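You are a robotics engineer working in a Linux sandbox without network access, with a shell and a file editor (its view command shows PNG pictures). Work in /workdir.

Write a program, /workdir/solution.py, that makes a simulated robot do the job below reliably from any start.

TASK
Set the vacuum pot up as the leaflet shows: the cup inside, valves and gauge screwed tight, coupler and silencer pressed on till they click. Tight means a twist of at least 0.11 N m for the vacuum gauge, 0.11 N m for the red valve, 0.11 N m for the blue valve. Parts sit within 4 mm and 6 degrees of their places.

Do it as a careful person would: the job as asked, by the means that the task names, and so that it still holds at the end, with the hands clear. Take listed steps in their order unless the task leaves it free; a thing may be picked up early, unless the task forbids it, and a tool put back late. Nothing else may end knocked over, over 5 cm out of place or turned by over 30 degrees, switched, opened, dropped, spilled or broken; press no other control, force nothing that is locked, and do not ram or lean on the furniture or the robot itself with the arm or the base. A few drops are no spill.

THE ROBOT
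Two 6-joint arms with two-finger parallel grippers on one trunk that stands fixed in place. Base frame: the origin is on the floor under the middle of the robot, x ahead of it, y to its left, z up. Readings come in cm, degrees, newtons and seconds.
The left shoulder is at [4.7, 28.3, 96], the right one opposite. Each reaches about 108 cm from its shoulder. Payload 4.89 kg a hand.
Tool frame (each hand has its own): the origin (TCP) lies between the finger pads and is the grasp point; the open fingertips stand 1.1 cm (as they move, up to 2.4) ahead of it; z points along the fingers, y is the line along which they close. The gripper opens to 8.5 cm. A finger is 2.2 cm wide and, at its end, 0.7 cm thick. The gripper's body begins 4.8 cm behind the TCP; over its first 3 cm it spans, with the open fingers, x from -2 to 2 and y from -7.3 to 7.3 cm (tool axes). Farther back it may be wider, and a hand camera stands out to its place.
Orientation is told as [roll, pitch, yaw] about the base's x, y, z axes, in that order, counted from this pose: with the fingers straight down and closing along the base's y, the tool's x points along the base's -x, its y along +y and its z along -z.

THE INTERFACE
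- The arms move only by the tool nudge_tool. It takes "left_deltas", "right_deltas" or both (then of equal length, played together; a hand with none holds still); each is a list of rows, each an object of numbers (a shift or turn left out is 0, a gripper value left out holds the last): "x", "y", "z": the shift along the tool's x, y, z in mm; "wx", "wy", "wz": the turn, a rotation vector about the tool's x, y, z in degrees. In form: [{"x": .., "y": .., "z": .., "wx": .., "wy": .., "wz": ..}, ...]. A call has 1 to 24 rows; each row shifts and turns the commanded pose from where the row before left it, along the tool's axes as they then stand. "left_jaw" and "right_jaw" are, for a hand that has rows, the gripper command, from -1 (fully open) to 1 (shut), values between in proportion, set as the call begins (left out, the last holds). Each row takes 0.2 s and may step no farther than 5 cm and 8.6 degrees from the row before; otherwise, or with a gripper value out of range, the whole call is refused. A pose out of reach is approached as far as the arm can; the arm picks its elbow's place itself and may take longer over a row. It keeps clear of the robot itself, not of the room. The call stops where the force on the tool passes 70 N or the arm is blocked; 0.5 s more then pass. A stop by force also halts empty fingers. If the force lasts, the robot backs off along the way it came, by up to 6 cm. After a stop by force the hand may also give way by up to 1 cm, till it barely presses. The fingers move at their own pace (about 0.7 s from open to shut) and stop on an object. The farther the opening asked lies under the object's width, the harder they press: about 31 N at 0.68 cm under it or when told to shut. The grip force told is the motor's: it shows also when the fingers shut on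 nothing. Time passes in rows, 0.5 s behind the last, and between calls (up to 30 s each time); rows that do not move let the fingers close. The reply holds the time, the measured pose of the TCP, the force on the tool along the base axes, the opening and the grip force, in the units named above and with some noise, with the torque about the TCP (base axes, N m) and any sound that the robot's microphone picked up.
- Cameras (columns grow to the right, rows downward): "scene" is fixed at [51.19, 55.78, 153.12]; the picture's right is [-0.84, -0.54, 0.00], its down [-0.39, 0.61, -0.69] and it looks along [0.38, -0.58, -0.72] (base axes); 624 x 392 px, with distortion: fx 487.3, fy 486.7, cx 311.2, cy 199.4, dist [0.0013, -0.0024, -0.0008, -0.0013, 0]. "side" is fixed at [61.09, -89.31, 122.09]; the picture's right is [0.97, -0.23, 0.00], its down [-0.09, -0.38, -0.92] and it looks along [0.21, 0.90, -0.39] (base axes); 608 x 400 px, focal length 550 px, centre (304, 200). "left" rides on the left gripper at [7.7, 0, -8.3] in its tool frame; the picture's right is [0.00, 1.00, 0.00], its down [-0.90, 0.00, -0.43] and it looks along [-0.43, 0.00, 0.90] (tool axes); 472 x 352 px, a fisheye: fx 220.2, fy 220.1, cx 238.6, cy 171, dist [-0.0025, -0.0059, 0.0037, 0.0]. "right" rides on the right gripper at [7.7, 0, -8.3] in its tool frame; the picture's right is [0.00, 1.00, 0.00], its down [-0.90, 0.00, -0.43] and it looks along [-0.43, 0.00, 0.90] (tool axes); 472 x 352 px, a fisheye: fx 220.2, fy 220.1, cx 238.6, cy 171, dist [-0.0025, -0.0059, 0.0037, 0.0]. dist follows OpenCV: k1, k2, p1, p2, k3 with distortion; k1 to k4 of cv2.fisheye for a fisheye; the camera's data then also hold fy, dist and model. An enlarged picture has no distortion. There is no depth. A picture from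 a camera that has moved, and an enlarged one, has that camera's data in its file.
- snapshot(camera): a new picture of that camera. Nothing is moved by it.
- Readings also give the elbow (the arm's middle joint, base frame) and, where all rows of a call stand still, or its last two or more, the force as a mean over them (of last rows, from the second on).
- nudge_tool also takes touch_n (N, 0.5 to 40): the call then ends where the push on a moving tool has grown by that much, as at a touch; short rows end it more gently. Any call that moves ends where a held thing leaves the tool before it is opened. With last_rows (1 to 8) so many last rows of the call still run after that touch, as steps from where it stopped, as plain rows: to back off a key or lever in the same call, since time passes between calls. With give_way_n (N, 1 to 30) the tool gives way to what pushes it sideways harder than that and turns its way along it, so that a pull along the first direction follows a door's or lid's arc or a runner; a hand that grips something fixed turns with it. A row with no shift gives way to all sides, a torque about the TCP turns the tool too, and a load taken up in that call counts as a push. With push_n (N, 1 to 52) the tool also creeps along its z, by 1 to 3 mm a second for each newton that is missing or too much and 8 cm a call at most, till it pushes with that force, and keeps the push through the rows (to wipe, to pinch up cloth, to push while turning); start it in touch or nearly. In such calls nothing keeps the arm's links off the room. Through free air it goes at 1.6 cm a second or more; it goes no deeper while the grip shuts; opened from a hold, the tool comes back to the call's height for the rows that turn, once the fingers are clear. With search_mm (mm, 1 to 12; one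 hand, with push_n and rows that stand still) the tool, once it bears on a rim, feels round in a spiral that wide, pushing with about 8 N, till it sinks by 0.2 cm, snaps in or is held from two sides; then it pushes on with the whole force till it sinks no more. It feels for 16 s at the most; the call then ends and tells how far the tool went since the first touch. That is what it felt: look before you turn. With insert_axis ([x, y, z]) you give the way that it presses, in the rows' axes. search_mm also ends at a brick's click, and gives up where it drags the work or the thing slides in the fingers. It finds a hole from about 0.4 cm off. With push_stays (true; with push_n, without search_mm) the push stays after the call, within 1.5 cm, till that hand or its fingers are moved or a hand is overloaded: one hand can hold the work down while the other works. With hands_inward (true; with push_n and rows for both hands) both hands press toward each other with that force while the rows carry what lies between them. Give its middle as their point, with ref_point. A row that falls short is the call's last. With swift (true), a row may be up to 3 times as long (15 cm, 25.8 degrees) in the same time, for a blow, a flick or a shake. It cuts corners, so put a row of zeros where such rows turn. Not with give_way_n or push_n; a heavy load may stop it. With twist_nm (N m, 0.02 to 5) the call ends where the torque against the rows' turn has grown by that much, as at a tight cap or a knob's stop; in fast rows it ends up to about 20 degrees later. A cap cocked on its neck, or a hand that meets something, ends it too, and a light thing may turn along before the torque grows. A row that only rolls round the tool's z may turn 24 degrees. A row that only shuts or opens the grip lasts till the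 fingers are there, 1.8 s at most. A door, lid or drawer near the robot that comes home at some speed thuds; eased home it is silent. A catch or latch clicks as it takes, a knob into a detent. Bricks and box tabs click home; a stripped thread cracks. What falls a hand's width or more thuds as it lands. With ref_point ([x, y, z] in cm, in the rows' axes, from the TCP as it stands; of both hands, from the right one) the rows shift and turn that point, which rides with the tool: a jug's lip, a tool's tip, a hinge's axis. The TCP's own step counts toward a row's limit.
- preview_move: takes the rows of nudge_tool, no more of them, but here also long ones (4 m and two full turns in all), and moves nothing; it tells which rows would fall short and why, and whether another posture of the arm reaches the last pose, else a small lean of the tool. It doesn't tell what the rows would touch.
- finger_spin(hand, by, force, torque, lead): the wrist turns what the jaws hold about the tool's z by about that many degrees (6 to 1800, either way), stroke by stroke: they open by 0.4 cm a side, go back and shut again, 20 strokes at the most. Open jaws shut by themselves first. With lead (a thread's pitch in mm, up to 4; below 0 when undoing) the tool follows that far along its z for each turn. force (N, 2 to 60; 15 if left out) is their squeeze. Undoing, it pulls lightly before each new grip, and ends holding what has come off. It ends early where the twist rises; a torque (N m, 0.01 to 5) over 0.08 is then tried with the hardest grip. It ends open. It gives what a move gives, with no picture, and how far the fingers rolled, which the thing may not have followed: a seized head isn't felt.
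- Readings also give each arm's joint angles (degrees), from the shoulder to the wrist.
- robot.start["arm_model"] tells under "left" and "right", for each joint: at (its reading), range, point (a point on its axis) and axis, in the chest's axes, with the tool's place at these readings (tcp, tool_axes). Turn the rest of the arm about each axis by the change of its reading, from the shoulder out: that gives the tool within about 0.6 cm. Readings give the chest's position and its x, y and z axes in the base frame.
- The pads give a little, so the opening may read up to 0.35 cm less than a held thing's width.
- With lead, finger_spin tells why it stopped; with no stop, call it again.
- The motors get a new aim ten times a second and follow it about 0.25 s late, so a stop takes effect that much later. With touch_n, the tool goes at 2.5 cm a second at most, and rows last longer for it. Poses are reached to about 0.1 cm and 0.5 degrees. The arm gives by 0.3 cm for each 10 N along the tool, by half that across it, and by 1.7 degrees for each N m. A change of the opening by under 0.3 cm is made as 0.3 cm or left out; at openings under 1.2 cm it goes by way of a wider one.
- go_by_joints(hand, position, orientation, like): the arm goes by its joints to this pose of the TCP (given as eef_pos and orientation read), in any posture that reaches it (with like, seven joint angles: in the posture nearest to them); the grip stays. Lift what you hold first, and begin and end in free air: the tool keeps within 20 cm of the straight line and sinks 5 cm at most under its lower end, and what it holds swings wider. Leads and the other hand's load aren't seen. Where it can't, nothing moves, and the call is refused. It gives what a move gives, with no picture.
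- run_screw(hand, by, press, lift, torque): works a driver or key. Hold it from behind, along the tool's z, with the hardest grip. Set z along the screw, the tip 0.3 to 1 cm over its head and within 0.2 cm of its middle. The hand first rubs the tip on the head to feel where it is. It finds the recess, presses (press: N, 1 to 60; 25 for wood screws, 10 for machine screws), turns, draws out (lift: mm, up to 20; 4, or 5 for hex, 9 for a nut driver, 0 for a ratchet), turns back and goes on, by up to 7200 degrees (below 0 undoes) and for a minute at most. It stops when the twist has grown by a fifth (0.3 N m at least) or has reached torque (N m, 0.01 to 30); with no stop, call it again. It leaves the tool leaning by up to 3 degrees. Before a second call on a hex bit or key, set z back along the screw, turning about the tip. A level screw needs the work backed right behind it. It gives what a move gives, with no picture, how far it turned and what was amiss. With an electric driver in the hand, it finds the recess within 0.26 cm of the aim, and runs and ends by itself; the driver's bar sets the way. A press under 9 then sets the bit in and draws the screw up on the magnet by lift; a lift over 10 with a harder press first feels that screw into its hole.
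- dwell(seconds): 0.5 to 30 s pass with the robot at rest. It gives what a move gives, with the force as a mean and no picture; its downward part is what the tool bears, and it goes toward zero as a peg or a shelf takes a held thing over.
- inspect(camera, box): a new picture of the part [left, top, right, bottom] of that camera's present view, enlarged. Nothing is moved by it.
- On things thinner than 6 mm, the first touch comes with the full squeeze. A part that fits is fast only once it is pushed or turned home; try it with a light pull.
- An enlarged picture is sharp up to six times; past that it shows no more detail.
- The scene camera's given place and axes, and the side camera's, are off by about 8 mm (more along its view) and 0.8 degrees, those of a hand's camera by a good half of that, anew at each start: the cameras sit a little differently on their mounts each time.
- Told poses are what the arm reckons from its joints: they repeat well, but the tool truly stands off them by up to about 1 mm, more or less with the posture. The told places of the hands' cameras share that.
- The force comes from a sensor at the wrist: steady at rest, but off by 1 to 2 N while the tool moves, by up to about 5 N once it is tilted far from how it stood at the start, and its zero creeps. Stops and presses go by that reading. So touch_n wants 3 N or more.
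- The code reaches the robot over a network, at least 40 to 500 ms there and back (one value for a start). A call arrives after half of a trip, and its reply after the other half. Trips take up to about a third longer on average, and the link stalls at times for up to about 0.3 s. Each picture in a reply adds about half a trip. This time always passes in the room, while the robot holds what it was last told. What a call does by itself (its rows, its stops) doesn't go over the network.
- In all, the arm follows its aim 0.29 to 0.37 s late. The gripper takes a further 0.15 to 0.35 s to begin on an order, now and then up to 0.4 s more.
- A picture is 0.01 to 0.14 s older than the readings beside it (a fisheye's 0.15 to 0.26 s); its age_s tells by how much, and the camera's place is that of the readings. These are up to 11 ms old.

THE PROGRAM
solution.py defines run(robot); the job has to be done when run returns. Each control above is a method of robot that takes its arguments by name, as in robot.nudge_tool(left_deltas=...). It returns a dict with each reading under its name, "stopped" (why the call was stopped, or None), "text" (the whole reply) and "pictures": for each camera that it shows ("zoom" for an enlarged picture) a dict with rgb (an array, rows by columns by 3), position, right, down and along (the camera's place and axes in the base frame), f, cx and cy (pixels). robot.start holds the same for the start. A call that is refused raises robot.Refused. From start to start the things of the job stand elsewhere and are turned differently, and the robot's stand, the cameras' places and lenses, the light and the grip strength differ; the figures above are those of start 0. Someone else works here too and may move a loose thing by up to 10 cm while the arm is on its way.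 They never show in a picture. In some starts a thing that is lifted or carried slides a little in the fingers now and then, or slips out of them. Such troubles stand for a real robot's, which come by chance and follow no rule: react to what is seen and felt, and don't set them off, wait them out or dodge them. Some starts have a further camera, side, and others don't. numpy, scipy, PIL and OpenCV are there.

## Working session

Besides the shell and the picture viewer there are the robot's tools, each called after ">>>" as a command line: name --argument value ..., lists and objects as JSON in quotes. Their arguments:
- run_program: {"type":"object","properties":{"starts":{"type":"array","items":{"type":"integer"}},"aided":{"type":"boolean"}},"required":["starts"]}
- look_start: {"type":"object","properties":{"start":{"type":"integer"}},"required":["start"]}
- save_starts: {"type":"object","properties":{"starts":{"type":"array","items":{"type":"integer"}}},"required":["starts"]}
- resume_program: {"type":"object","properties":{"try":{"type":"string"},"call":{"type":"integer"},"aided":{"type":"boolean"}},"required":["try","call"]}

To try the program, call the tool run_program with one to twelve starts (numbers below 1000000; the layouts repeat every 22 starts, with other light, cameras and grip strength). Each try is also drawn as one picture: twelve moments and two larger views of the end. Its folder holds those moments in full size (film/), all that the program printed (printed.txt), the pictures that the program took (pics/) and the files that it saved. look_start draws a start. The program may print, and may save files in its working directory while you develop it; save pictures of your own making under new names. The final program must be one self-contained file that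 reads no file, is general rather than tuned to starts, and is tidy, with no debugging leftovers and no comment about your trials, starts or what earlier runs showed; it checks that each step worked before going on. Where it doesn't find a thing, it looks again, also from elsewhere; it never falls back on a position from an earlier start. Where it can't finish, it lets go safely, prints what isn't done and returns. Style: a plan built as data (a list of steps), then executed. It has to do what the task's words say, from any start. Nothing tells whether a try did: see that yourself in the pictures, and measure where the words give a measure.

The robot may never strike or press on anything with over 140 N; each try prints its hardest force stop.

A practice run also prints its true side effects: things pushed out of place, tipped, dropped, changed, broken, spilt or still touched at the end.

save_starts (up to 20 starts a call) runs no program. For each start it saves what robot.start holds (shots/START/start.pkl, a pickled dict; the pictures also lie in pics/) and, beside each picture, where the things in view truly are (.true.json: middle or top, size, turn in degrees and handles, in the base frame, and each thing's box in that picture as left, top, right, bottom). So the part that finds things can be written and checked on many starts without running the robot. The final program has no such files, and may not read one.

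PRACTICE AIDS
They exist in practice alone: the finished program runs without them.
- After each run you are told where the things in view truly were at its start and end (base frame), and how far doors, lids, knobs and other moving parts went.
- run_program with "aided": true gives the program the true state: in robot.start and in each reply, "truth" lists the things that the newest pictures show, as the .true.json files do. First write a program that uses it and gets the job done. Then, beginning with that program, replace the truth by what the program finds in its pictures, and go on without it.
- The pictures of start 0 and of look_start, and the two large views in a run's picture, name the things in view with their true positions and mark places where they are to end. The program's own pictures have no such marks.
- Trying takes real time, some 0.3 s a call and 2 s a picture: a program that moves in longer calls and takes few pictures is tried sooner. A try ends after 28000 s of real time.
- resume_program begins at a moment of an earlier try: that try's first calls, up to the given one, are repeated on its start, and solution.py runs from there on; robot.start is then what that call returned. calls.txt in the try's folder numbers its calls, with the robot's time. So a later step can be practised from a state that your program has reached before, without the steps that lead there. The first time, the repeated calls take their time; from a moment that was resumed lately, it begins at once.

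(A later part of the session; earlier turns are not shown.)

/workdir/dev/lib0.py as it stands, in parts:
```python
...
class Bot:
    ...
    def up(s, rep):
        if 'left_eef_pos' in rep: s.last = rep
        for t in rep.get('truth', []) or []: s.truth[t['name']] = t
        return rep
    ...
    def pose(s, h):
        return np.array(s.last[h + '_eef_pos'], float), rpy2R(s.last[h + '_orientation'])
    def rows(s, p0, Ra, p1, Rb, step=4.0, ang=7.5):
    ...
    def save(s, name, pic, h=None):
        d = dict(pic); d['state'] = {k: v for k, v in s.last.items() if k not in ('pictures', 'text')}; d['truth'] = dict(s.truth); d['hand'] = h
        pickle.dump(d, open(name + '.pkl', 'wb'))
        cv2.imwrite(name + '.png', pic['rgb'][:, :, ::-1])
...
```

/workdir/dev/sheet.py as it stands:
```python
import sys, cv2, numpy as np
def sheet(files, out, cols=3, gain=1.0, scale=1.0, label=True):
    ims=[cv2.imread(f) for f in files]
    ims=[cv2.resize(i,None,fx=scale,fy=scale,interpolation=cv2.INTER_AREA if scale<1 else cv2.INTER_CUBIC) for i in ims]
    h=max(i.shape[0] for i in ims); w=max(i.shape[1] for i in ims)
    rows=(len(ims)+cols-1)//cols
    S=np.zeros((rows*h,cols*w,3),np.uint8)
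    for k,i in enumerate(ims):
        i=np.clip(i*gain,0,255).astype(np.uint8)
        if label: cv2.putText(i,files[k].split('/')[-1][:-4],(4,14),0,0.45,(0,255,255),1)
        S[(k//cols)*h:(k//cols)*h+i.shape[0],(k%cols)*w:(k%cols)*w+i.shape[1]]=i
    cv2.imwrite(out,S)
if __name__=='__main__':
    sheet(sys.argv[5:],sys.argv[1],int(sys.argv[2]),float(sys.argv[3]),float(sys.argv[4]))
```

>>> run_program --starts '[0]' --aided true

```text
start 0: the program ran to its end; ended at 130 s after 82 calls; force stops 1, the hardest at 70 N; side effects: none; picture: runs/004_start0/film.png
truly, at the start (base frame, cm): vacuum pot middle [94.4, -8.1, 78.2], turned 49.0 degrees; silicone cup middle [72.9, 21.2, 77.0], turned 102.0 degrees; gasket middle [88.6, 19.0, 74.9], turned -84.0 degrees; pot lid middle [94.1, -31.5, 75.8], turned 5.0 degrees; red valve middle [70.5, -6.1, 75.2], turned -161.0 degrees; blue valve middle [71.0, 10.8, 75.0], turned 170.0 degrees; vacuum gauge middle [76.9, 2.4, 77.6], turned -69.0 degrees; hose coupler middle [75.3, -29.8, 75.0], turned -14.0 degrees; silencer middle [78.1, -31.6, 74.8], turned -57.0 degrees; fittings board middle [75.3, -12.0, 74.9], turned -90.0 degrees
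truly, at the end (base frame, cm): vacuum pot middle [94.5, -8.1, 78.2], turned 49.0 degrees; silicone cup middle [72.9, 21.2, 77.0], turned 102.0 degrees; gasket middle [88.6, 19.0, 74.9], turned -84.0 degrees; pot lid middle [94.1, -31.5, 75.8], turned 5.0 degrees; red valve middle [70.5, -6.1, 75.2], turned -161.0 degrees; blue valve middle [71.0, 10.8, 75.0], turned 170.0 degrees; vacuum gauge middle [76.9, 2.4, 77.6], turned -69.0 degrees; hose coupler middle [75.3, -29.8, 75.0], turned -14.0 degrees; silencer middle [78.1, -31.6, 74.8], turned -57.0 degrees; fittings board middle [75.3, -12.0, 74.9], turned -90.0 degrees; thumb nut middle [87.5, 57.0, 85.3], turned -90.0 degrees; clogged roller middle [87.5, 57.0, 80.7], turned -90.0 degrees; vacuum pot leaflet middle [117.9, -6.0, 87.3], turned -90.0 degrees; scrap tray middle [80.0, 69.0, 75.6], turned -90.0 degrees
w 8.5 0.1 stop None | left joints allow a turn about the tool's z of: [110.0, -230.0]
[54] gasket 85.2 [76.29, 18.98, 84.38] [0.0, -39.3, 0.1] F [2.4, 0.1, -1.8] M [0.05, 0.14, -0.02] w 8.5 0.0 stop None | left joints allow a turn about the tool's z of: [180.0, -160.0]
[61] gasket 91.3 [81.51, 18.98, 88.71] [0.0, -14.4, -0.2] F [0.6, -0.2, -0.2] M [0.06, 0.1, 0.0] w 8.5 0.2 stop None | left joints allow a turn about the tool's z of: [180.0, -160.0]
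[68] grip 101.9 [67.97, 22.24, 114.32] [0.0, -64.8, -89.8] F [1.7, 1.3, -2.0] M [-0.38, 0.12, -0.21] w 8.5 0.0 stop None | left joints allow a turn about the tool's z of: [50.0, -290.0]
[76] at rim 120.4 [86.05, -8.27, 84.67] [0.8, -0.2, -170.5] F [-3.7, -0.3, 4.7] M [-0.06, 0.02, -0.01] w 4.1 0.4 stop stopped in row 4 (right hand): the force on the tool passed its limit at 70 N (the readings are from after the stop); the commanded pose is now the measured one | right joints allow a turn about the tool's z of: [350.0, 0.0] / stops so far: 1, the hardest at 70 N / stopped in row 4 (right hand): the force on the tool passed its limit at 70 N (the readings are from after the stop); the commanded pose is now the measured one
[77] grip 122.1 [86.09, -8.1, 84.91] [0.5, 0.0, -170.4] F [-2.1, 2.3, 7.7] M [0.18, -0.06, 0.04] w 0.0 20.5 stop None | right joints allow a turn about the tool's z of: [350.0, 0.0] / stops so far: 1, the hardest at 70 N
[78] drag 123.3 [84.69, -8.28, 84.57] [0.8, -0.1, -170.5] F [-0.2, -0.5, 0.1] M [0.09, -0.02, -0.02] w 0.0 20.3 stop stopped in row 3 (right hand): the held thing left the tool; the commanded pose is now the measured one | right joints allow a turn about the tool's z of: [350.0, 0.0] / stops so far: 1, the hardest at 70 N / stopped in row 3 (right hand): the held thing left the tool; the commanded pose is now the measured one
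[79] drag 125.0 [82.49, -8.27, 84.6] [0.8, -0.2, -170.5] F [0.2, 0.0, -0.2] M [0.02, 0.04, -0.01] w 0.0 20.3 stop None | right joints allow a turn about the tool's z of: [350.0, 0.0] / stops so far: 1, the hardest at 70 N
[80] drag 126.7 [80.3, -8.29, 84.55] [0.8, -0.2, -170.5] F [0.1, -0.2, -0.4] M [0.03, 0.02, 0.01] w 0.0 20.2 stop None | right joints allow a turn about the tool's z of: [350.0, 0.0] / stops so far: 1, the hardest at 70 N
[82] up 129.8 [80.32, -8.3, 96.57] [0.8, -0.1, -170.6] F [0.0, -0.1, -0.4] M [0.01, 0.02, -0.02] w 4.02 0.0 stop None | right joints allow a turn about the tool's z of: [350.0, 0.0] / stops so far: 1, the hardest at 70 N
```

```bash
cd /workdir; d=runs/004_start0; python3 dev/sheet.py /tmp/a.png 3 1.6 1 $d/fin_{8.5_-1,8.5_1,5_1,2_0,0_0}.png $d/gfar0.png $d/grip{0,1,2}.png; cut -c1-200 $d/printed.txt | head -24
```

```text
[2]  4.3 [72.05, 32.01, 91.99] [0.0, 0.0, 0.0] F [-0.2, -0.4, 0.1] M [0.06, -0.04, -0.02] w 8.5 0.0 stop None | left joints allow a turn about the tool's z of: [170.0, -170.0]
[3]  6.2 [72.04, 32.01, 91.99] [0.0, 0.0, 0.0] F [-0.3, -0.5, -0.1] M [0.07, -0.06, -0.02] w 8.5 0.0 stop None | left joints allow a turn about the tool's z of: [170.0, -170.0]
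[6]  9.4 [72.04, 32.01, 91.99] [0.0, 0.0, 0.0] F [-0.2, -0.1, 0.1] M [0.02, -0.05, -0.02] w 5.03 0.1 stop None | left joints allow a turn about the tool's z of: [170.0, -170.0]
[9]  12.4 [72.04, 32.01, 91.99] [0.0, 0.0, 0.0] F [-0.2, -0.6, -0.1] M [0.09, -0.04, -0.02] w 2.03 0.0 stop None | left joints allow a turn about the tool's z of: [170.0, -170.0]
[11]  15.0 [72.04, 32.01, 91.99] [0.0, 0.0, 0.0] F [-0.3, -0.5, 0.1] M [0.08, -0.05, -0.02] w 0.0 22.4 stop None | left joints allow a turn about the tool's z of: [170.0, -170.0]
[14] cup 19.7 [71.11, 21.19, 91.58] [0.0, 0.0, 0.0] F [0.0, 0.4, -0.5] M [-0.05, 0.03, -0.02] w 8.5 0.1 stop None | left joints allow a turn about the tool's z of: [180.0, -160.0]
[16] cup 23.1 [71.95, 19.7, 91.57] [0.1, 0.0, 59.9] F [0.0, 0.0, -0.5] M [0.02, 0.0, -0.01] w 8.5 0.1 stop None | left joints allow a turn about the tool's z of: [240.0, -100.0]
[18] cup 26.8 [73.8, 19.58, 91.57] [0.2, 0.0, 120.2] F [-0.1, 0.0, -0.3] M [0.02, 0.0, -0.02] w 8.5 0.0 stop None | left joints allow a turn about the tool's z of: [300.0, -40.0]
[20] cup 30.4 [69.68, 15.74, 89.79] [-0.5, -24.7, 60.1] F [0.9, -0.1, -0.5] M [0.1, 0.14, 0.01] w 8.5 0.1 stop None | left joints allow a turn about the tool's z of: [250.0, -90.0]
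[22] cup 34.1 [64.94, 21.18, 88.58] [0.4, -34.3, -0.1] F [1.7, -0.3, -1.3] M [0.1, 0.14, 0.01] w 8.5 0.0 stop None | left joints allow a turn about the tool's z of: [180.0, -160.0]
[24] cup 37.8 [69.6, 26.76, 89.71] [-0.3, -24.6, -59.9] F [0.6, 0.3, -0.6] M [-0.08, 0.03, -0.03] w 8.5 0.1 stop None | left joints allow a turn about the tool's z of: [110.0, -240.0]
[26] cup 40.5 [72.06, 22.71, 91.56] [0.2, -0.1, -59.9] F [0.1, 0.1, 0.0] M [0.01, 0.02, 0.0] w 8.5 0.1 stop None | left joints allow a turn about the tool's z of: [120.0, -230.0]
[28] cup 44.4 [74.09, 22.58, 91.54] [0.1, -0.2, -129.9] F [-0.4, -0.3, -0.5] M [0.06, -0.03, -0.01] w 8.5 0.1 stop None | left joints allow a turn about the tool's z of: [50.0, -300.0]
[30] cup 48.8 [75.19, 19.27, 91.3] [0.2, 23.5, -40.2] F [-0.8, 0.9, -0.4] M [-0.1, -0.06, 0.0] w 8.5 0.0 stop None | left joints allow a turn about the tool's z of: [140.0, -200.0]
[34] blue valve 54.2 [74.09, 10.86, 83.25] [0.1, 23.3, 0.4] F [-1.0, 0.6, 0.5] M [-0.09, -0.16, 0.03] w 8.5 0.1 stop None | left joints allow a turn about the tool's z of: [180.0, -160.0]
[38] blue valve 60.6 [67.87, 14.47, 82.48] [-0.2, -29.7, -49.7] F [0.9, -0.1, -0.8] M [-0.03, 0.07, -0.02] w 8.5 0.0 stop None | left joints allow a turn about the tool's z of: [130.0, -210.0]
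[42] blue valve 67.5 [67.36, 7.8, 82.47] [0.0, -29.6, 39.8] F [1.6, 0.2, -1.0] M [0.08, 0.19, 0.03] w 8.5 0.1 stop None | left joints allow a turn about the tool's z of: [240.0, -110.0]
[46] vacuum gauge 73.8 [67.82, 7.63, 86.2] [0.0, -39.4, -29.9] F [2.1, 0.5, -1.1] M [-0.07, 0.16, -0.12] w 8.5 0.1 stop None | left joints allow a turn about the tool's z of: [160.0, -180.0]
[50] vacuum gauge 79.0 [73.59, 11.51, 87.07] [-0.1, -34.6, -70.0] F [1.3, 0.7, -0.5] M [-0.11, 0.15, -0.09] w 8.5 0.1 stop None | left joints allow a turn about the tool's z of: [110.0, -230.0]
[54] gasket 85.2 [76.29, 18.98, 84.38] [0.0, -39.3, 0.1] F [2.4, 0.1, -1.8] M [0.05, 0.14, -0.02] w 8.5 0.0 stop None | left joints allow a turn about the tool's z of: [180.0, -160.0]
[61] gasket 91.3 [81.51, 18.98, 88.71] [0.0, -14.4, -0.2] F [0.6, -0.2, -0.2] M [0.06, 0.1, 0.0] w 8.5 0.2 stop None | left joints allow a turn about the tool's z of: [180.0, -160.0]
[68] grip 101.9 [67.97, 22.24, 114.32] [0.0, -64.8, -89.8] F [1.7, 1.3, -2.0] M [-0.38, 0.12, -0.21] w 8.5 0.0 stop None | left joints allow a turn about the tool's z of: [50.0, -290.0]
[76] at rim 120.4 [86.05, -8.27, 84.67] [0.8, -0.2, -170.5] F [-3.7, -0.3, 4.7] M [-0.06, 0.02, -0.01] w 4.1 0.4 stop stopped in row 4 (right hand): the force on the tool passed its limit at 70 N (the
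[77] grip 122.1 [86.09, -8.1, 84.91] [0.5, 0.0, -170.4] F [-2.1, 2.3, 7.7] M [0.18, -0.06, 0.04] w 0.0 20.5 stop None | right joints allow a turn about the tool's z of: [350.0, 0.0] / stops so far: 1,
```

View /tmp/a.png

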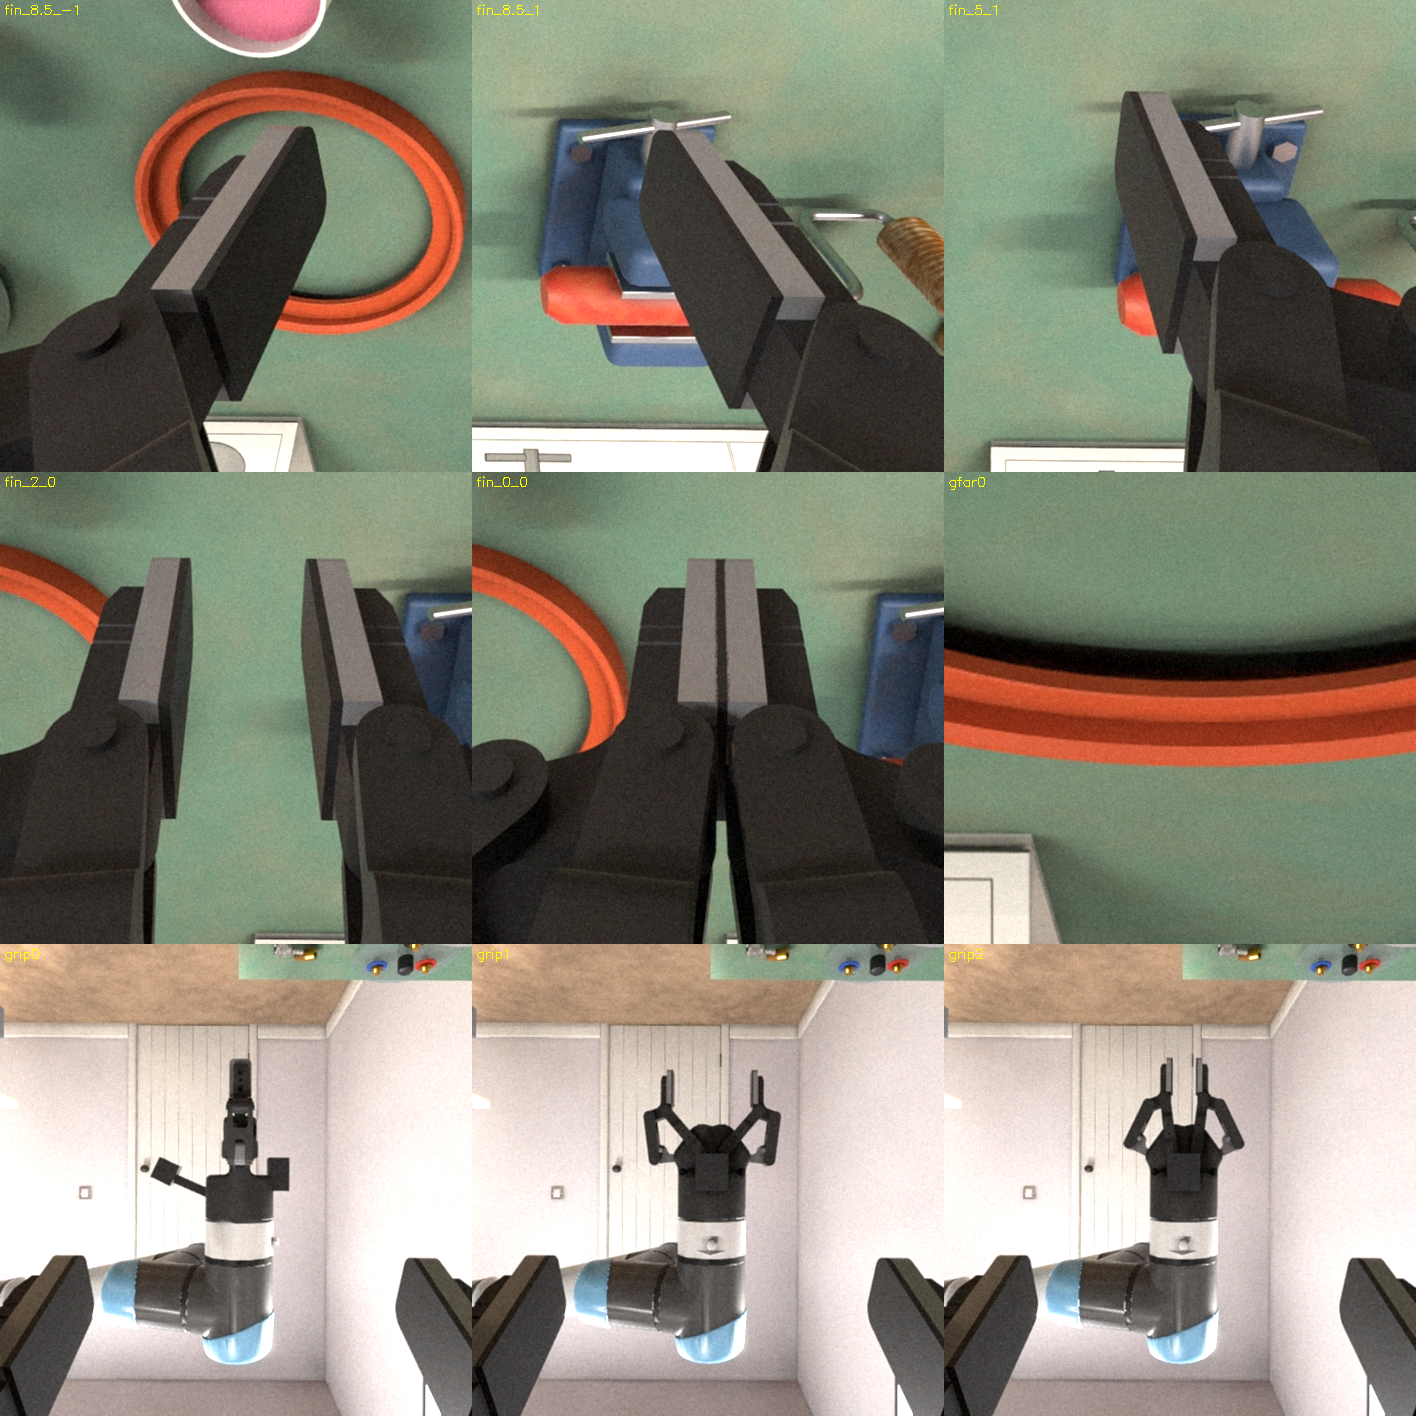

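```bash
cd /workdir; cat > dev/vis0.py <<'E'
import numpy as np, cv2, pickle
from scipy.spatial.transform import Rotation as Rot
from scipy.optimize import least_squares
from scipy.ndimage import map_coordinates
R0 = np.diag([-1., 1., -1.])
def rpy2R(o): return Rot.from_euler('xyz', o, degrees=True).as_matrix() @ R0
class V:
    def __init__(s, f, mount=np.zeros(6)):
        d = pickle.load(open(f, 'rb')); s.d = d
        s.rgb = d['rgb']; h = d['hand']
        s.img = cv2.GaussianBlur(s.rgb.astype(np.float32), (0, 0), 1.0)
        s.Rt = rpy2R(d['state'][h + '_orientation']); s.pt = np.array(d['state'][h + '_eef_pos'])
        s.C0 = np.array(d['position']); A = np.array([d['right'], d['down'], d['along']]).T
        u, _, vt = np.linalg.svd(A); s.A0 = u @ vt
        s.f = d['f']; s.c = np.array([d['cx'], d['cy']]); s.set(mount)
    def set(s, m):
        s.C = s.C0 + s.Rt @ m[:3]; s.A = Rot.from_rotvec(s.Rt @ np.radians(m[3:6])).as_matrix() @ s.A0
    def proj(s, X):
        q = (np.asarray(X) - s.C) @ s.A
        return q[..., :2] / q[..., 2:] * s.f + s.c
    def ray(s, uv):
        uv = np.asarray(uv, float)
        q = np.concatenate([(uv - s.c) / s.f, np.ones(uv.shape[:-1] + (1,))], -1)
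        return q @ s.A.T
    def onz(s, uv, z):
        r = s.ray(uv); return s.C + r * ((z - s.C[2]) / r[..., 2:])
    def edges(s, uv, n, rng, feat=None):
        t = np.arange(-rng, rng + .01, .5)
        P = uv[:, None] + n[:, None] * t[None, :, None]
        pr = cv2.remap(s.img, P[..., 0].astype(np.float32), P[..., 1].astype(np.float32), cv2.INTER_LINEAR, borderMode=cv2.BORDER_REPLICATE)
        g = pr[:, 2:] - pr[:, :-2]
        g = np.linalg.norm(g, axis=2) if feat is None else g @ feat
        k = np.clip(g.argmax(1), 1, g.shape[1] - 2); i = np.arange(len(k))
        a, b, c = g[i, k - 1], g[i, k], g[i, k + 1]
        off = np.clip(.5 * (a - c) / np.minimum(a - 2 * b + c, -1e-6), -1, 1)
        return uv + n * (t[k + 1] + .5 * off)[:, None], b
    def plane(s, O, U, W, ru, rw, px):
        a = np.arange(ru[0], ru[1], px); b = np.arange(rw[0], rw[1], px)
        X = O + a[None, :, None] * np.array(U) + b[:, None, None] * np.array(W)
        uv = s.proj(X).astype(np.float32)
        return cv2.remap(s.rgb, uv[..., 0], uv[..., 1], cv2.INTER_CUBIC)
def circ(c, r, n=90):
    a = np.arange(n) * 2 * np.pi / n
    return np.array(c) + r * np.stack([np.cos(a), np.sin(a), 0 * a], 1)
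def normals(uv):
    t = np.roll(uv, -1, 0) - np.roll(uv, 1, 0); t /= np.linalg.norm(t, axis=1)[:, None]
    n = np.stack([t[:, 1], -t[:, 0]], 1)
    return n * np.sign(((uv - uv.mean(0)) * n).sum())
def grid(im, ru, rw, px, step=.5):
    im = im.copy(); ov = im.copy()
    for a in np.arange(np.ceil(ru[0] / step) * step, ru[1], step):
        x = int(round((a - ru[0]) / px)); cv2.line(ov, (x, 0), (x, im.shape[0]), (255, 255, 0), 1); cv2.putText(im, '%g' % round(a,2), (x + 2, 10), 0, .35, (255, 255, 0))
    for a in np.arange(np.ceil(rw[0] / step) * step, rw[1], step):
        y = int(round((a - rw[0]) / px)); cv2.line(ov, (0, y), (im.shape[1], y), (255, 255, 0), 1); cv2.putText(im, '%g' % round(a,2), (0, y - 2), 0, .35, (255, 255, 0))
    return cv2.addWeighted(im, .75, ov, .25, 0)
E
cat > dev/cal1.py <<'E'
from vis0 import *
vs=[V(f'../runs/004_start0/cal{i}.pkl') for i in range(9)]
print({k:v for k,v in vs[0].d.items() if k not in('rgb','state','truth')})
# init: pink blob
obs=[]
for v in vs:
    im=v.img; m=((im[...,0]>1.35*im[...,1])&(im[...,2]>im[...,1]*1.05)).astype(np.uint8)
    n,l,st,ce=cv2.connectedComponentsWithStats(m); k=1+st[1:,4].argmax()
    c=np.array([72.9,21.2,80.])
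    best=None
    for dx in np.arange(-1.2,1.2,.05):
      for dy in np.arange(-1.2,1.2,.05):
        uv=v.proj(circ(c+[dx,dy,0],2.7,40)); s=map_coordinates(im[...,1],uv[:,::-1].T,order=1).mean()
        if best is None or s>best[0]: best=(s,dx,dy)
    v.c1=c+[best[1],best[2],0]
x=np.r_[np.zeros(6),72.9,21.2,80,2.8,2.6]
for it in range(3):
    E=[]
    for v in vs:
        v.set(x[:6]); e=[]
        for r,sg in ((x[9],-1),(x[10],1)):
            uv=v.proj(circ(v.c1 if it==0 else x[6:9],r)); n=normals(uv)
            e.append(v.edges(uv,n,4 if it==0 else 2.5,np.array([1,1,1.])*sg))
        E.append(e)
    def res(x):
        out=[]
        for v,e in zip(vs,E):
            v.set(x[:6])
            for r,(p,g) in zip(x[9:11],e):
                uv=v.proj(circ(x[6:9],r)); out.append(((p-uv)*normals(uv)).sum(1)*(g>15))
        return np.concatenate(out)
    s=least_squares(res,x,loss='soft_l1',f_scale=.5); x=s.x
    print(np.round(x,3), np.round(np.sqrt((s.fun.reshape(9,-1)**2).mean(1)),2))
np.save('mountL0.npy',x[:6])
for v in vs:
    v.set(x[:6])
for v,e in zip(vs,E):
    def r1(c):
        return np.concatenate([((p-v.proj(circ(c,r)))*normals(v.proj(circ(c,r)))).sum(1)*(g>15) for r,(p,g) in zip(x[9:11],e)])
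    s=least_squares(r1,x[6:9],loss='soft_l1',f_scale=.5); print(np.round(s.x,3), np.sqrt((s.fun**2).mean()).round(2), v.f)
E
cd dev; python3 cal1.py
```

```text
{'position': array([63.44, 21.24, 99.92]), 'right': array([ 6.e-04,  1.e+00, -1.e-04]), 'down': array([ 9.027e-01, -6.000e-04,  4.303e-01]), 'along': array([ 4.303e-01, -4.000e-04, -9.027e-01]), 'f': 859.4, 'cx': 238.4, 'cy': 254.5, 'age_s': 0.251, 'hand': 'left'}
[-4.6900e-01  3.8000e-02 -7.9100e-01  8.0700e-01  1.5800e+00 -1.5000e-01
  7.2869e+01  2.1217e+01  8.0200e+01  2.9710e+00  2.7570e+00] [3.08 4.22 1.33 0.76 1.06 0.99 1.6  1.45 2.77]
[ 0.4   -0.101 -1.733  0.468  0.65  -0.213 72.895 21.214 80.148  3.179
  2.957] [0.4  0.58 0.65 0.5  0.84 0.38 0.6  0.58 0.99]
[ 6.0800e-01 -5.1000e-02 -1.7300e+00  4.7300e-01  2.1300e-01  6.6000e-02
  7.2910e+01  2.1215e+01  8.0133e+01  3.2070e+00  2.9870e+00] [0.4  0.51 0.5  0.44 1.01 0.26 0.56 0.65 0.3 ]
[72.908 21.228 80.136] 0.24 859.4
[72.913 21.2   80.122] 0.16 860.3
[72.911 21.23  80.145] 0.2 868.8
[72.917 21.221 80.145] 0.13 849.3
[72.89  21.185 80.115] 0.17 849.3
[72.924 21.201 80.122] 0.2 851.0
[72.885 21.218 80.152] 0.16 859.4
[72.925 21.197 80.148] 0.16 859.4
[72.914 21.224 80.125] 0.13 870.7
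```

```bash
cd /workdir/dev; sed -i 's/        return np.concatenate(out)/        return np.concatenate(out+[np.full(9,(x[9]-2.8)*1000)])/; s/s.fun.reshape(9,-1)/s.fun[:-9].reshape(9,-1)/; s/range(3):/range(4):/; 1a np.set_printoptions(suppress=True,linewidth=200)' cal1.py; python3 cal1.py | tail -12
```

```text
[-0.78   0.013  0.825  0.624  0.679  0.14  72.893 21.212 80.138  2.8    2.604] [0.44 0.57 0.65 1.02 0.77 0.36 0.53 0.58 1.05]
[-0.674  0.097  1.01   0.693  0.23   0.533 72.907 21.213 80.12   2.8    2.608] [0.45 0.47 0.38 1.1  0.85 0.37 0.41 0.71 0.41]
[-0.67   0.107  1.014  0.694  0.218  0.591 72.908 21.212 80.119  2.8    2.608] [0.44 0.47 0.39 1.09 0.85 0.34 0.43 0.78 0.39]
[72.907 21.225 80.123] 0.24 859.4
[72.903 21.201 80.111] 0.18 860.3
[72.911 21.218 80.135] 0.25 868.8
[72.933 21.233 80.135] 0.14 849.3
[72.895 21.192 80.104] 0.24 849.3
[72.904 21.197 80.108] 0.16 851.0
[72.893 21.214 80.141] 0.21 859.4
[72.93  21.198 80.13 ] 0.19 859.4
[72.914 21.223 80.112] 0.13 870.7
```

```bash
cd /workdir/dev; cat > f1.py <<'E'
from vis0 import *
m=np.load('mountL0.npy')
ims=[]
def tip(w): return 1.1+np.sqrt(5.75**2-(3.7-(8.54-w)/2)**2)-4.4
for name,w in (('fin_8.5_-1',8.5),('fin_8.5_1',8.5),('fin_2_0',2.03)):
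  for mm in (m,):
    v=V(f'../runs/004_start0/{name}.pkl',mm)
    im=cv2.resize(np.clip(v.rgb*1.7,0,255).astype(np.uint8),None,fx=1.3,fy=1.3,interpolation=cv2.INTER_CUBIC)
    for sg in (-1,1):
        P=np.array([[1.1,sg*w/2,tip(w)],[-1.1,sg*w/2,tip(w)],[-1.1,sg*w/2,tip(w)-3.75],[1.1,sg*w/2,tip(w)-3.75]])
        uv=(v.proj(v.pt+P@v.Rt.T)+.5)*1.3-.5
        cv2.polylines(im,[np.round(uv*16).astype(np.int32)],True,(255,255,0),1,cv2.LINE_AA,4)
    ims.append(im)
cv2.imwrite('/tmp/a.png',np.hstack(ims)[:,:,::-1])
E
python3 f1.py
```

```text
(no output)
```

View /tmp/a.png

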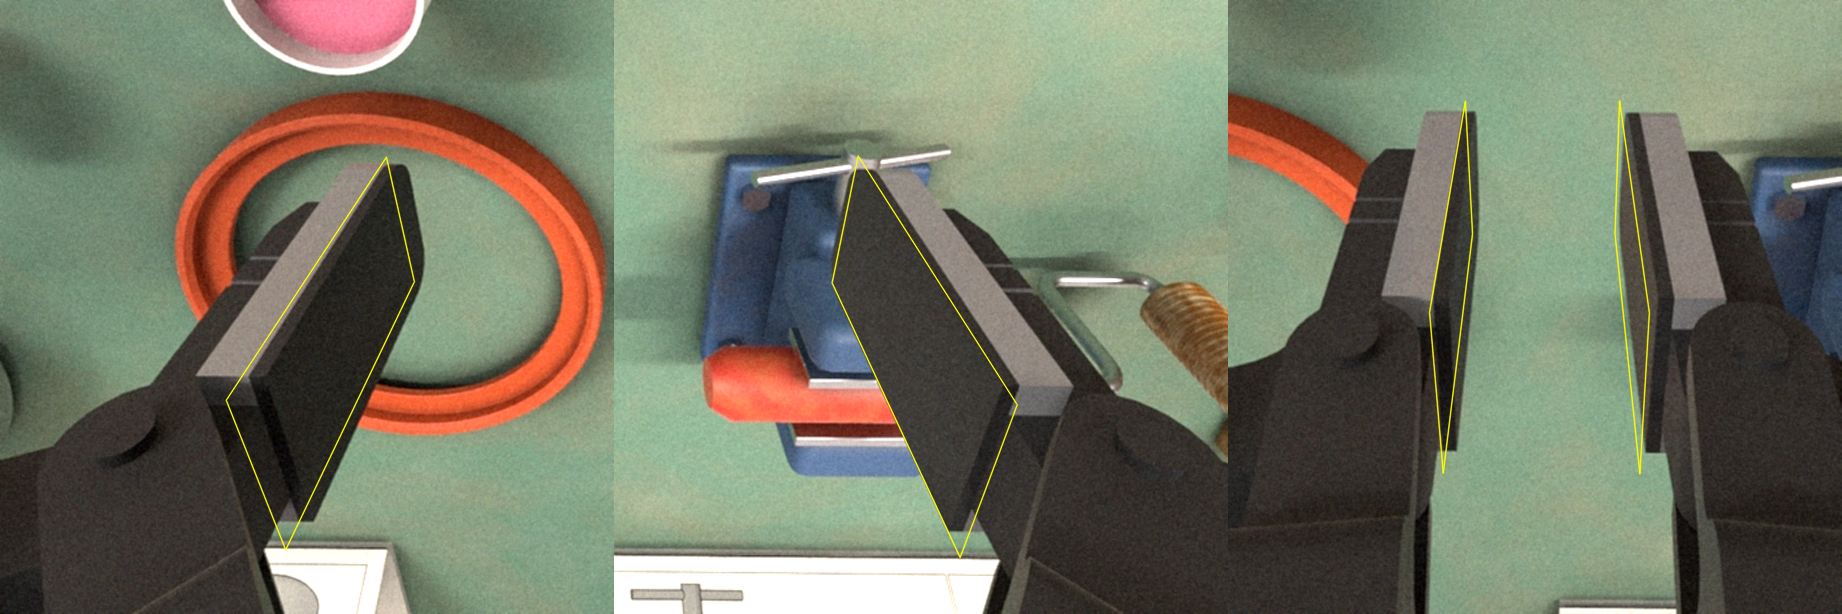

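```bash
cd /workdir/dev; cat >> vis0.py <<'E'
np.set_printoptions(suppress=True,linewidth=200,precision=3)
def tip(w): return 1.1+np.sqrt(5.75**2-(3.7-(8.54-w)/2)**2)-4.4
def seg(a,b,n,m=.1):
    a,b=np.array(a,float),np.array(b,float); t=np.linspace(m,1-m,n)[:,None]
    return a+(b-a)*t, np.tile((b-a)/np.linalg.norm(b-a),(n,1))
def ring(c,r,n=60,a0=0,a1=360,R=np.eye(3)):
    a=np.radians(a0+(np.arange(n)+.5)*(a1-a0)/n)
    return np.array(c)+r*np.stack([np.cos(a),np.sin(a),0*a],1)@R.T, np.stack([-np.sin(a),np.cos(a),0*a],1)@R.T
def pn(v,P,T):
    uv=v.proj(P); t=v.proj(P+.01*T)-uv; t/=np.linalg.norm(t,axis=1)[:,None]+1e-12
    return uv,np.stack([t[:,1],-t[:,0]],1)
def fit(model,x,ranges,prior=None,thr=6,verbose=True):
    x=np.array(x,float)
    for rng in ranges:
        obs=[]
        for v,P,T,feat in model(x):
            uv,n=pn(v,P,T); p,g=v.edges(uv,n,rng,feat)
            ok=(g>thr)&(uv>3).all(1)&(uv<np.array(v.rgb.shape[1::-1])-4).all(1)
            obs.append((p,n,ok))
        def res(x):
            out=[((p-v.proj(P))*n).sum(1)*ok for (v,P,T,f),(p,n,ok) in zip(model(x),obs)]
            return np.concatenate(out+([prior(x)] if prior else []))
        s=least_squares(res,x,loss='cauchy',f_scale=max(.5,rng/6)); x=s.x
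    if verbose: print(x,'med',np.median(np.abs(s.fun)).round(2))
    fit.last=s
    return x
def draw(model,x,out,cols=3,gain=1.5,sc=1.3):
    ims={}
    for v,P,T,f in model(x):
        if id(v) not in ims: ims[id(v)]=cv2.resize(np.clip(v.rgb*gain,0,255).astype(np.uint8),None,fx=sc,fy=sc,interpolation=cv2.INTER_CUBIC)
        for p in (v.proj(P)+.5)*sc-.5: cv2.circle(ims[id(v)],tuple(np.round(np.clip(p,-1e3,1e4)*16).astype(int)),14,(255,255,0),-1,cv2.LINE_AA,4)
    L=list(ims.values()); 
    while len(L)%cols: L.append(L[0]*0)
    cv2.imwrite(out,np.vstack([np.hstack(L[i:i+cols]) for i in range(0,len(L),cols)])[:,:,::-1])
E
cat > cal2.py <<'E'
from vis0 import *
D='../runs/004_start0/'
vs=[V(D+f'cal{i}.pkl') for i in range(9)]
fs=[(V(D+n+'.pkl'),w,sg) for n,w,sg in (('fin_8.5_-1',8.5,[-1]),('fin_8.5_1',8.5,[1]),('fin_5_-1',5.03,[-1]),('fin_5_1',5.03,[1]),('fin_2_0',2.03,[-1,1]))]
def fing(v,w,sgs,g):
    a,dz,L,t1,t2,dy,a2=g; z=tip(w)+dz; out=[]
    for sg in sgs:
        y=w/2+dy
        S=[seg([-a,y,z-.3],[-a,y,z-L],24),seg([-a+.3,y,z],[a-.3,y,z],12),seg([a2,y+t1,z-.3],[a2,y+t1,z-L],24),seg([a2,y+t2,z-.3],[a2,y+t2,z-L+.5],24),seg([a2,y+t1,z-L],[a2,y+t2,z-L],8,.2)]
        for P,T in S: out.append((v,v.pt+(P*[1,sg,1])@v.Rt.T,(T*[1,sg,1])@v.Rt.T,None))
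    return out
def m1(x):
    out=[]
    for v,w,sg in fs: v.set(x[:6]); out+=fing(v,w,sg,x[6:13])
    return out
def m2(x):
    out=m1(x)
    for v in vs:
        v.set(x[:6]); out+=[(v,*ring(x[13:16],x[16],30),None),(v,*ring(x[13:16],x[17],30),None)]
    return out
g0=[1.1,0,3.75,.13,.72,0,1.1]
x=np.r_[-.3,0,.5,.3,.2,0,g0]
x=fit(m1,x,[10,8,6,4],prior=lambda x:np.r_[x[3:6]*5,(x[6:]-g0)*1000])
x=fit(m1,x,[4,3,3],prior=lambda x:np.r_[x[3:6]*2,(x[6:]-g0)*[1000,1000,10,10,10,10,10]])
draw(m1,x,'/tmp/a.png')
x=np.r_[x,72.91,21.21,80.1,2.86,2.66]
def m3(y): return m2(np.r_[x[:13],y])[len(m1(x)):]
x[13:]=fit(m3,x[13:],[4,3])
x=fit(m2,x,[3,3,2.5,2.5],prior=lambda x:np.r_[(x[6:13]-g0)*10])
np.save('mountL0.npy',x[:6])
E
python3 cal2.py
```

```text
[-0.535 -0.167  0.634  0.314  0.44  -0.309  1.1    0.     3.75   0.149  0.654  0.002  1.1  ] med 0.17
[-0.541 -0.167  0.646  0.317  0.414 -0.313  1.1    0.     3.735  0.154  0.658  0.     1.087] med 0.16
[72.905 21.209 80.057  2.857  2.661] med 0.53
[ 0.525 -0.159 -1.713  0.351  0.369 -0.288  0.041 -2.535  3.562  0.153  0.658  0.001  2.146 72.911 21.218 80.142  3.196  2.978] med 0.25
```

View /tmp/a.png

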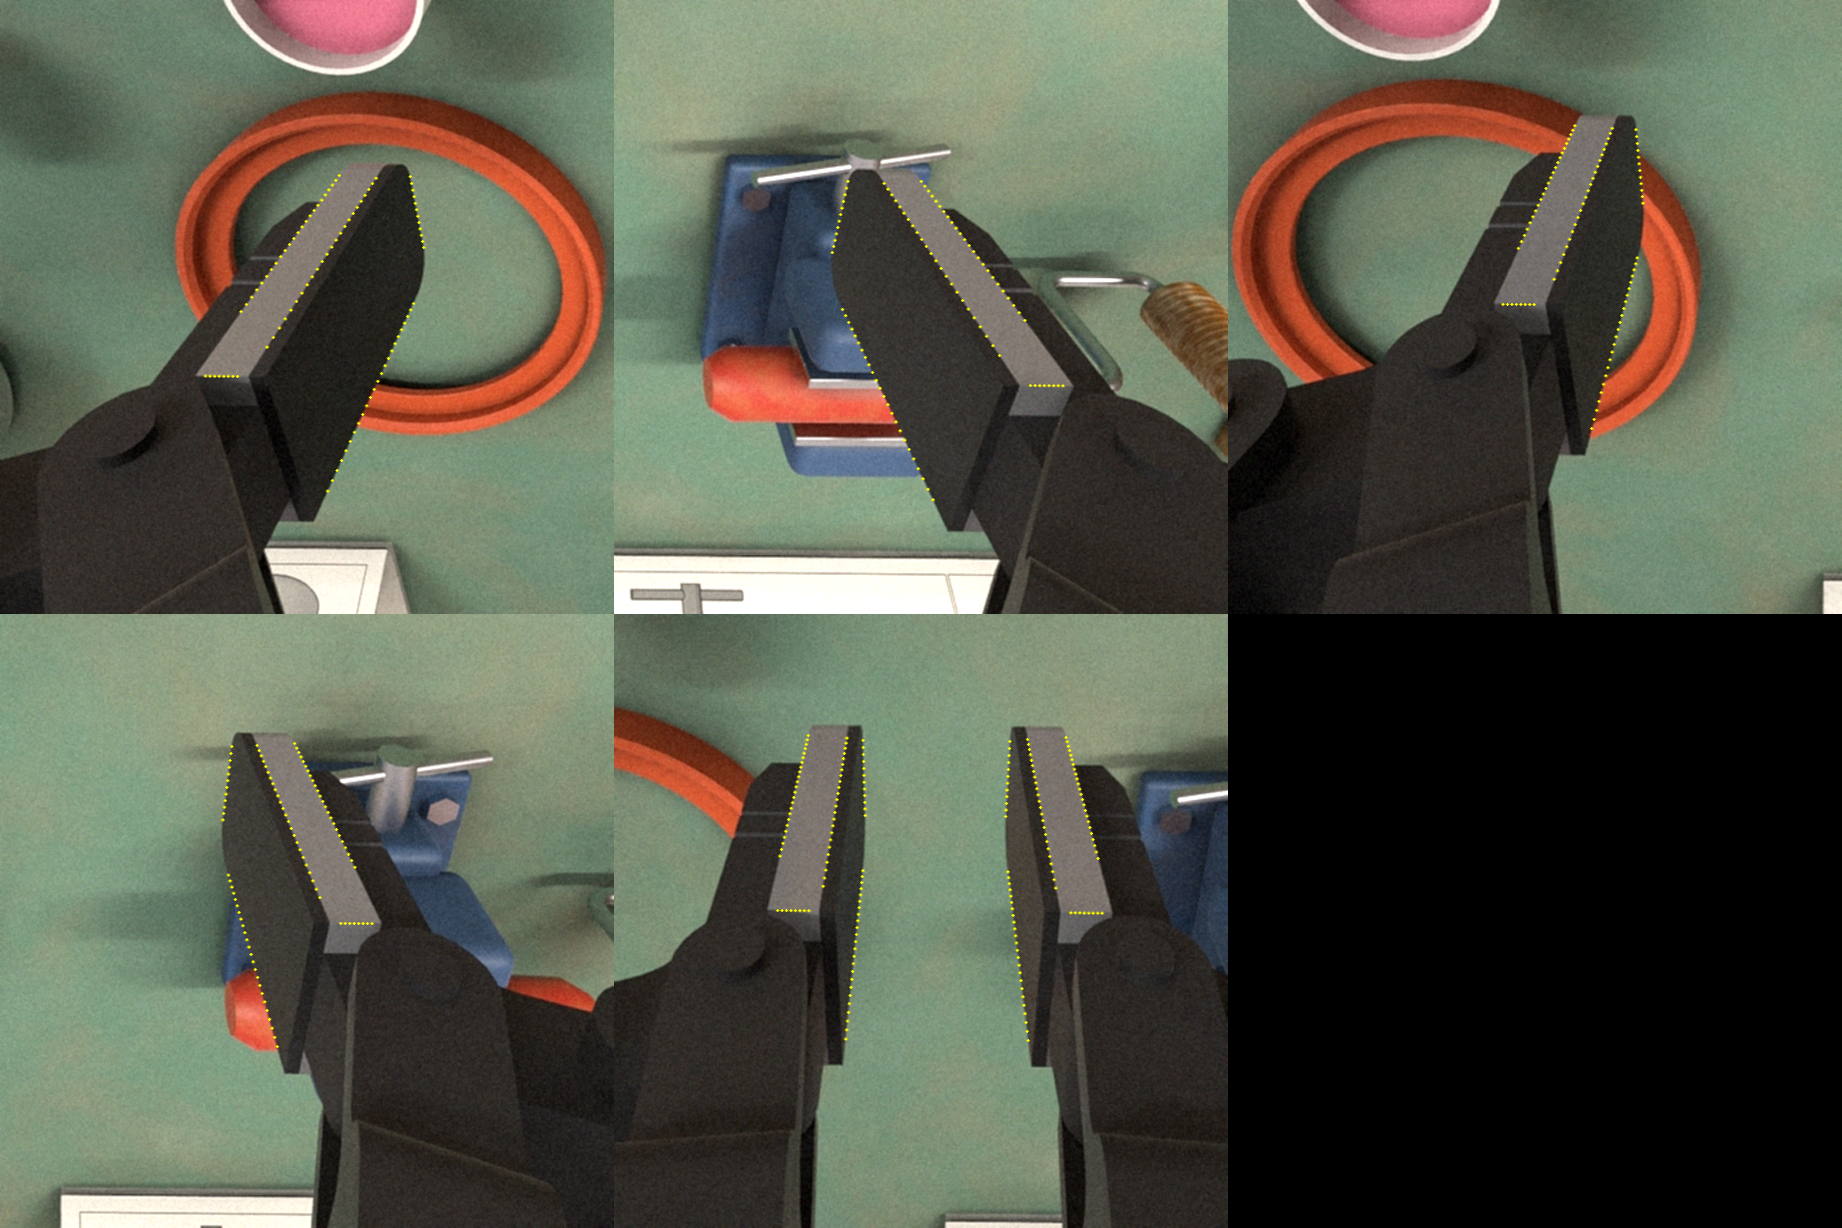

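```bash
cd /workdir/dev; cat > dim1.py <<'E'
from vis0 import *
D='../runs/004_start0/'
m=np.array([-0.541,-0.167,0.646,0.33,0.39,-0.30]); np.save('mountL0.npy',m)
ims=[]
def pad(im,h=620,w=620):
    o=np.zeros((h,w,3),np.uint8); o[:im.shape[0],:im.shape[1]]=im[:h,:w]; return o
def G(v,O,U,W,ru,rw,px,step=.5): ims.append(pad(grid(np.clip(v.plane(np.array(O,float),U,W,ru,rw,px)*1.4,0,255).astype(np.uint8),ru,rw,px,step)))
v=V(D+'blue0.pkl',m)
a=np.radians(80); G(v,[71,10.8,75],[np.cos(a),np.sin(a),0],[np.sin(a),-np.cos(a),0],(-3.1,3.1),(-3.1,3.1),.01)
for i in (1,2): ims.append(pad(cv2.resize(np.clip(V(D+f'blue{i}.pkl',m).rgb*1.4,0,255).astype(np.uint8),(620,620))))
for i in (0,):
    v=V(D+f'vacuum{i}.pkl',m); O=np.array([76.9,2.4,74.9]); d=O-v.C; U=np.cross(d,[0,0,1]); U/=np.linalg.norm(U)
    G(v,O,U,[0,0,-1],(-3.1,3.1),(-5.9,.3),.01)
v=V(D+'gfar1.pkl',m); G(v,[88.6,19,74],[1,0,0],[0,0,-1],(6,9.1),(-2.5,.6),.005,.2)
ims.append(pad(cv2.resize(np.clip(V(D+f'gnear0.pkl',m).rgb*1.4,0,255).astype(np.uint8),(620,620))))
cv2.imwrite('/tmp/a.png',np.vstack([np.hstack(ims[:3]),np.hstack(ims[3:6])])[:,:,::-1])
# gasket circles
vs=[V(D+n+'.pkl',m) for n in ('gasket0','gasket1','gfar0','gfar1','gside0','gside1')]
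def mg(x):
    out=[]
    for v in vs:
        n=400 if v.f>1000 else 60
        out+=[(v,*ring([x[0],x[1],x[2]],x[3],n,-80,80),None),(v,*ring([x[0],x[1],x[2]],x[4],n),None),(v,*ring([x[0],x[1],x[5]],x[6],n,-100,100),None)]
    return out
x=fit(mg,[88.6,19,75.8,8.75,8.2,75.2,7.0],[6,5,4,3,2]); draw(mg,x,'/tmp/b.png',sc=1)
E
python3 dim1.py
```

```text
[88.578 19.012 75.792  8.651  8.072 75.049  6.976] med 0.0
```

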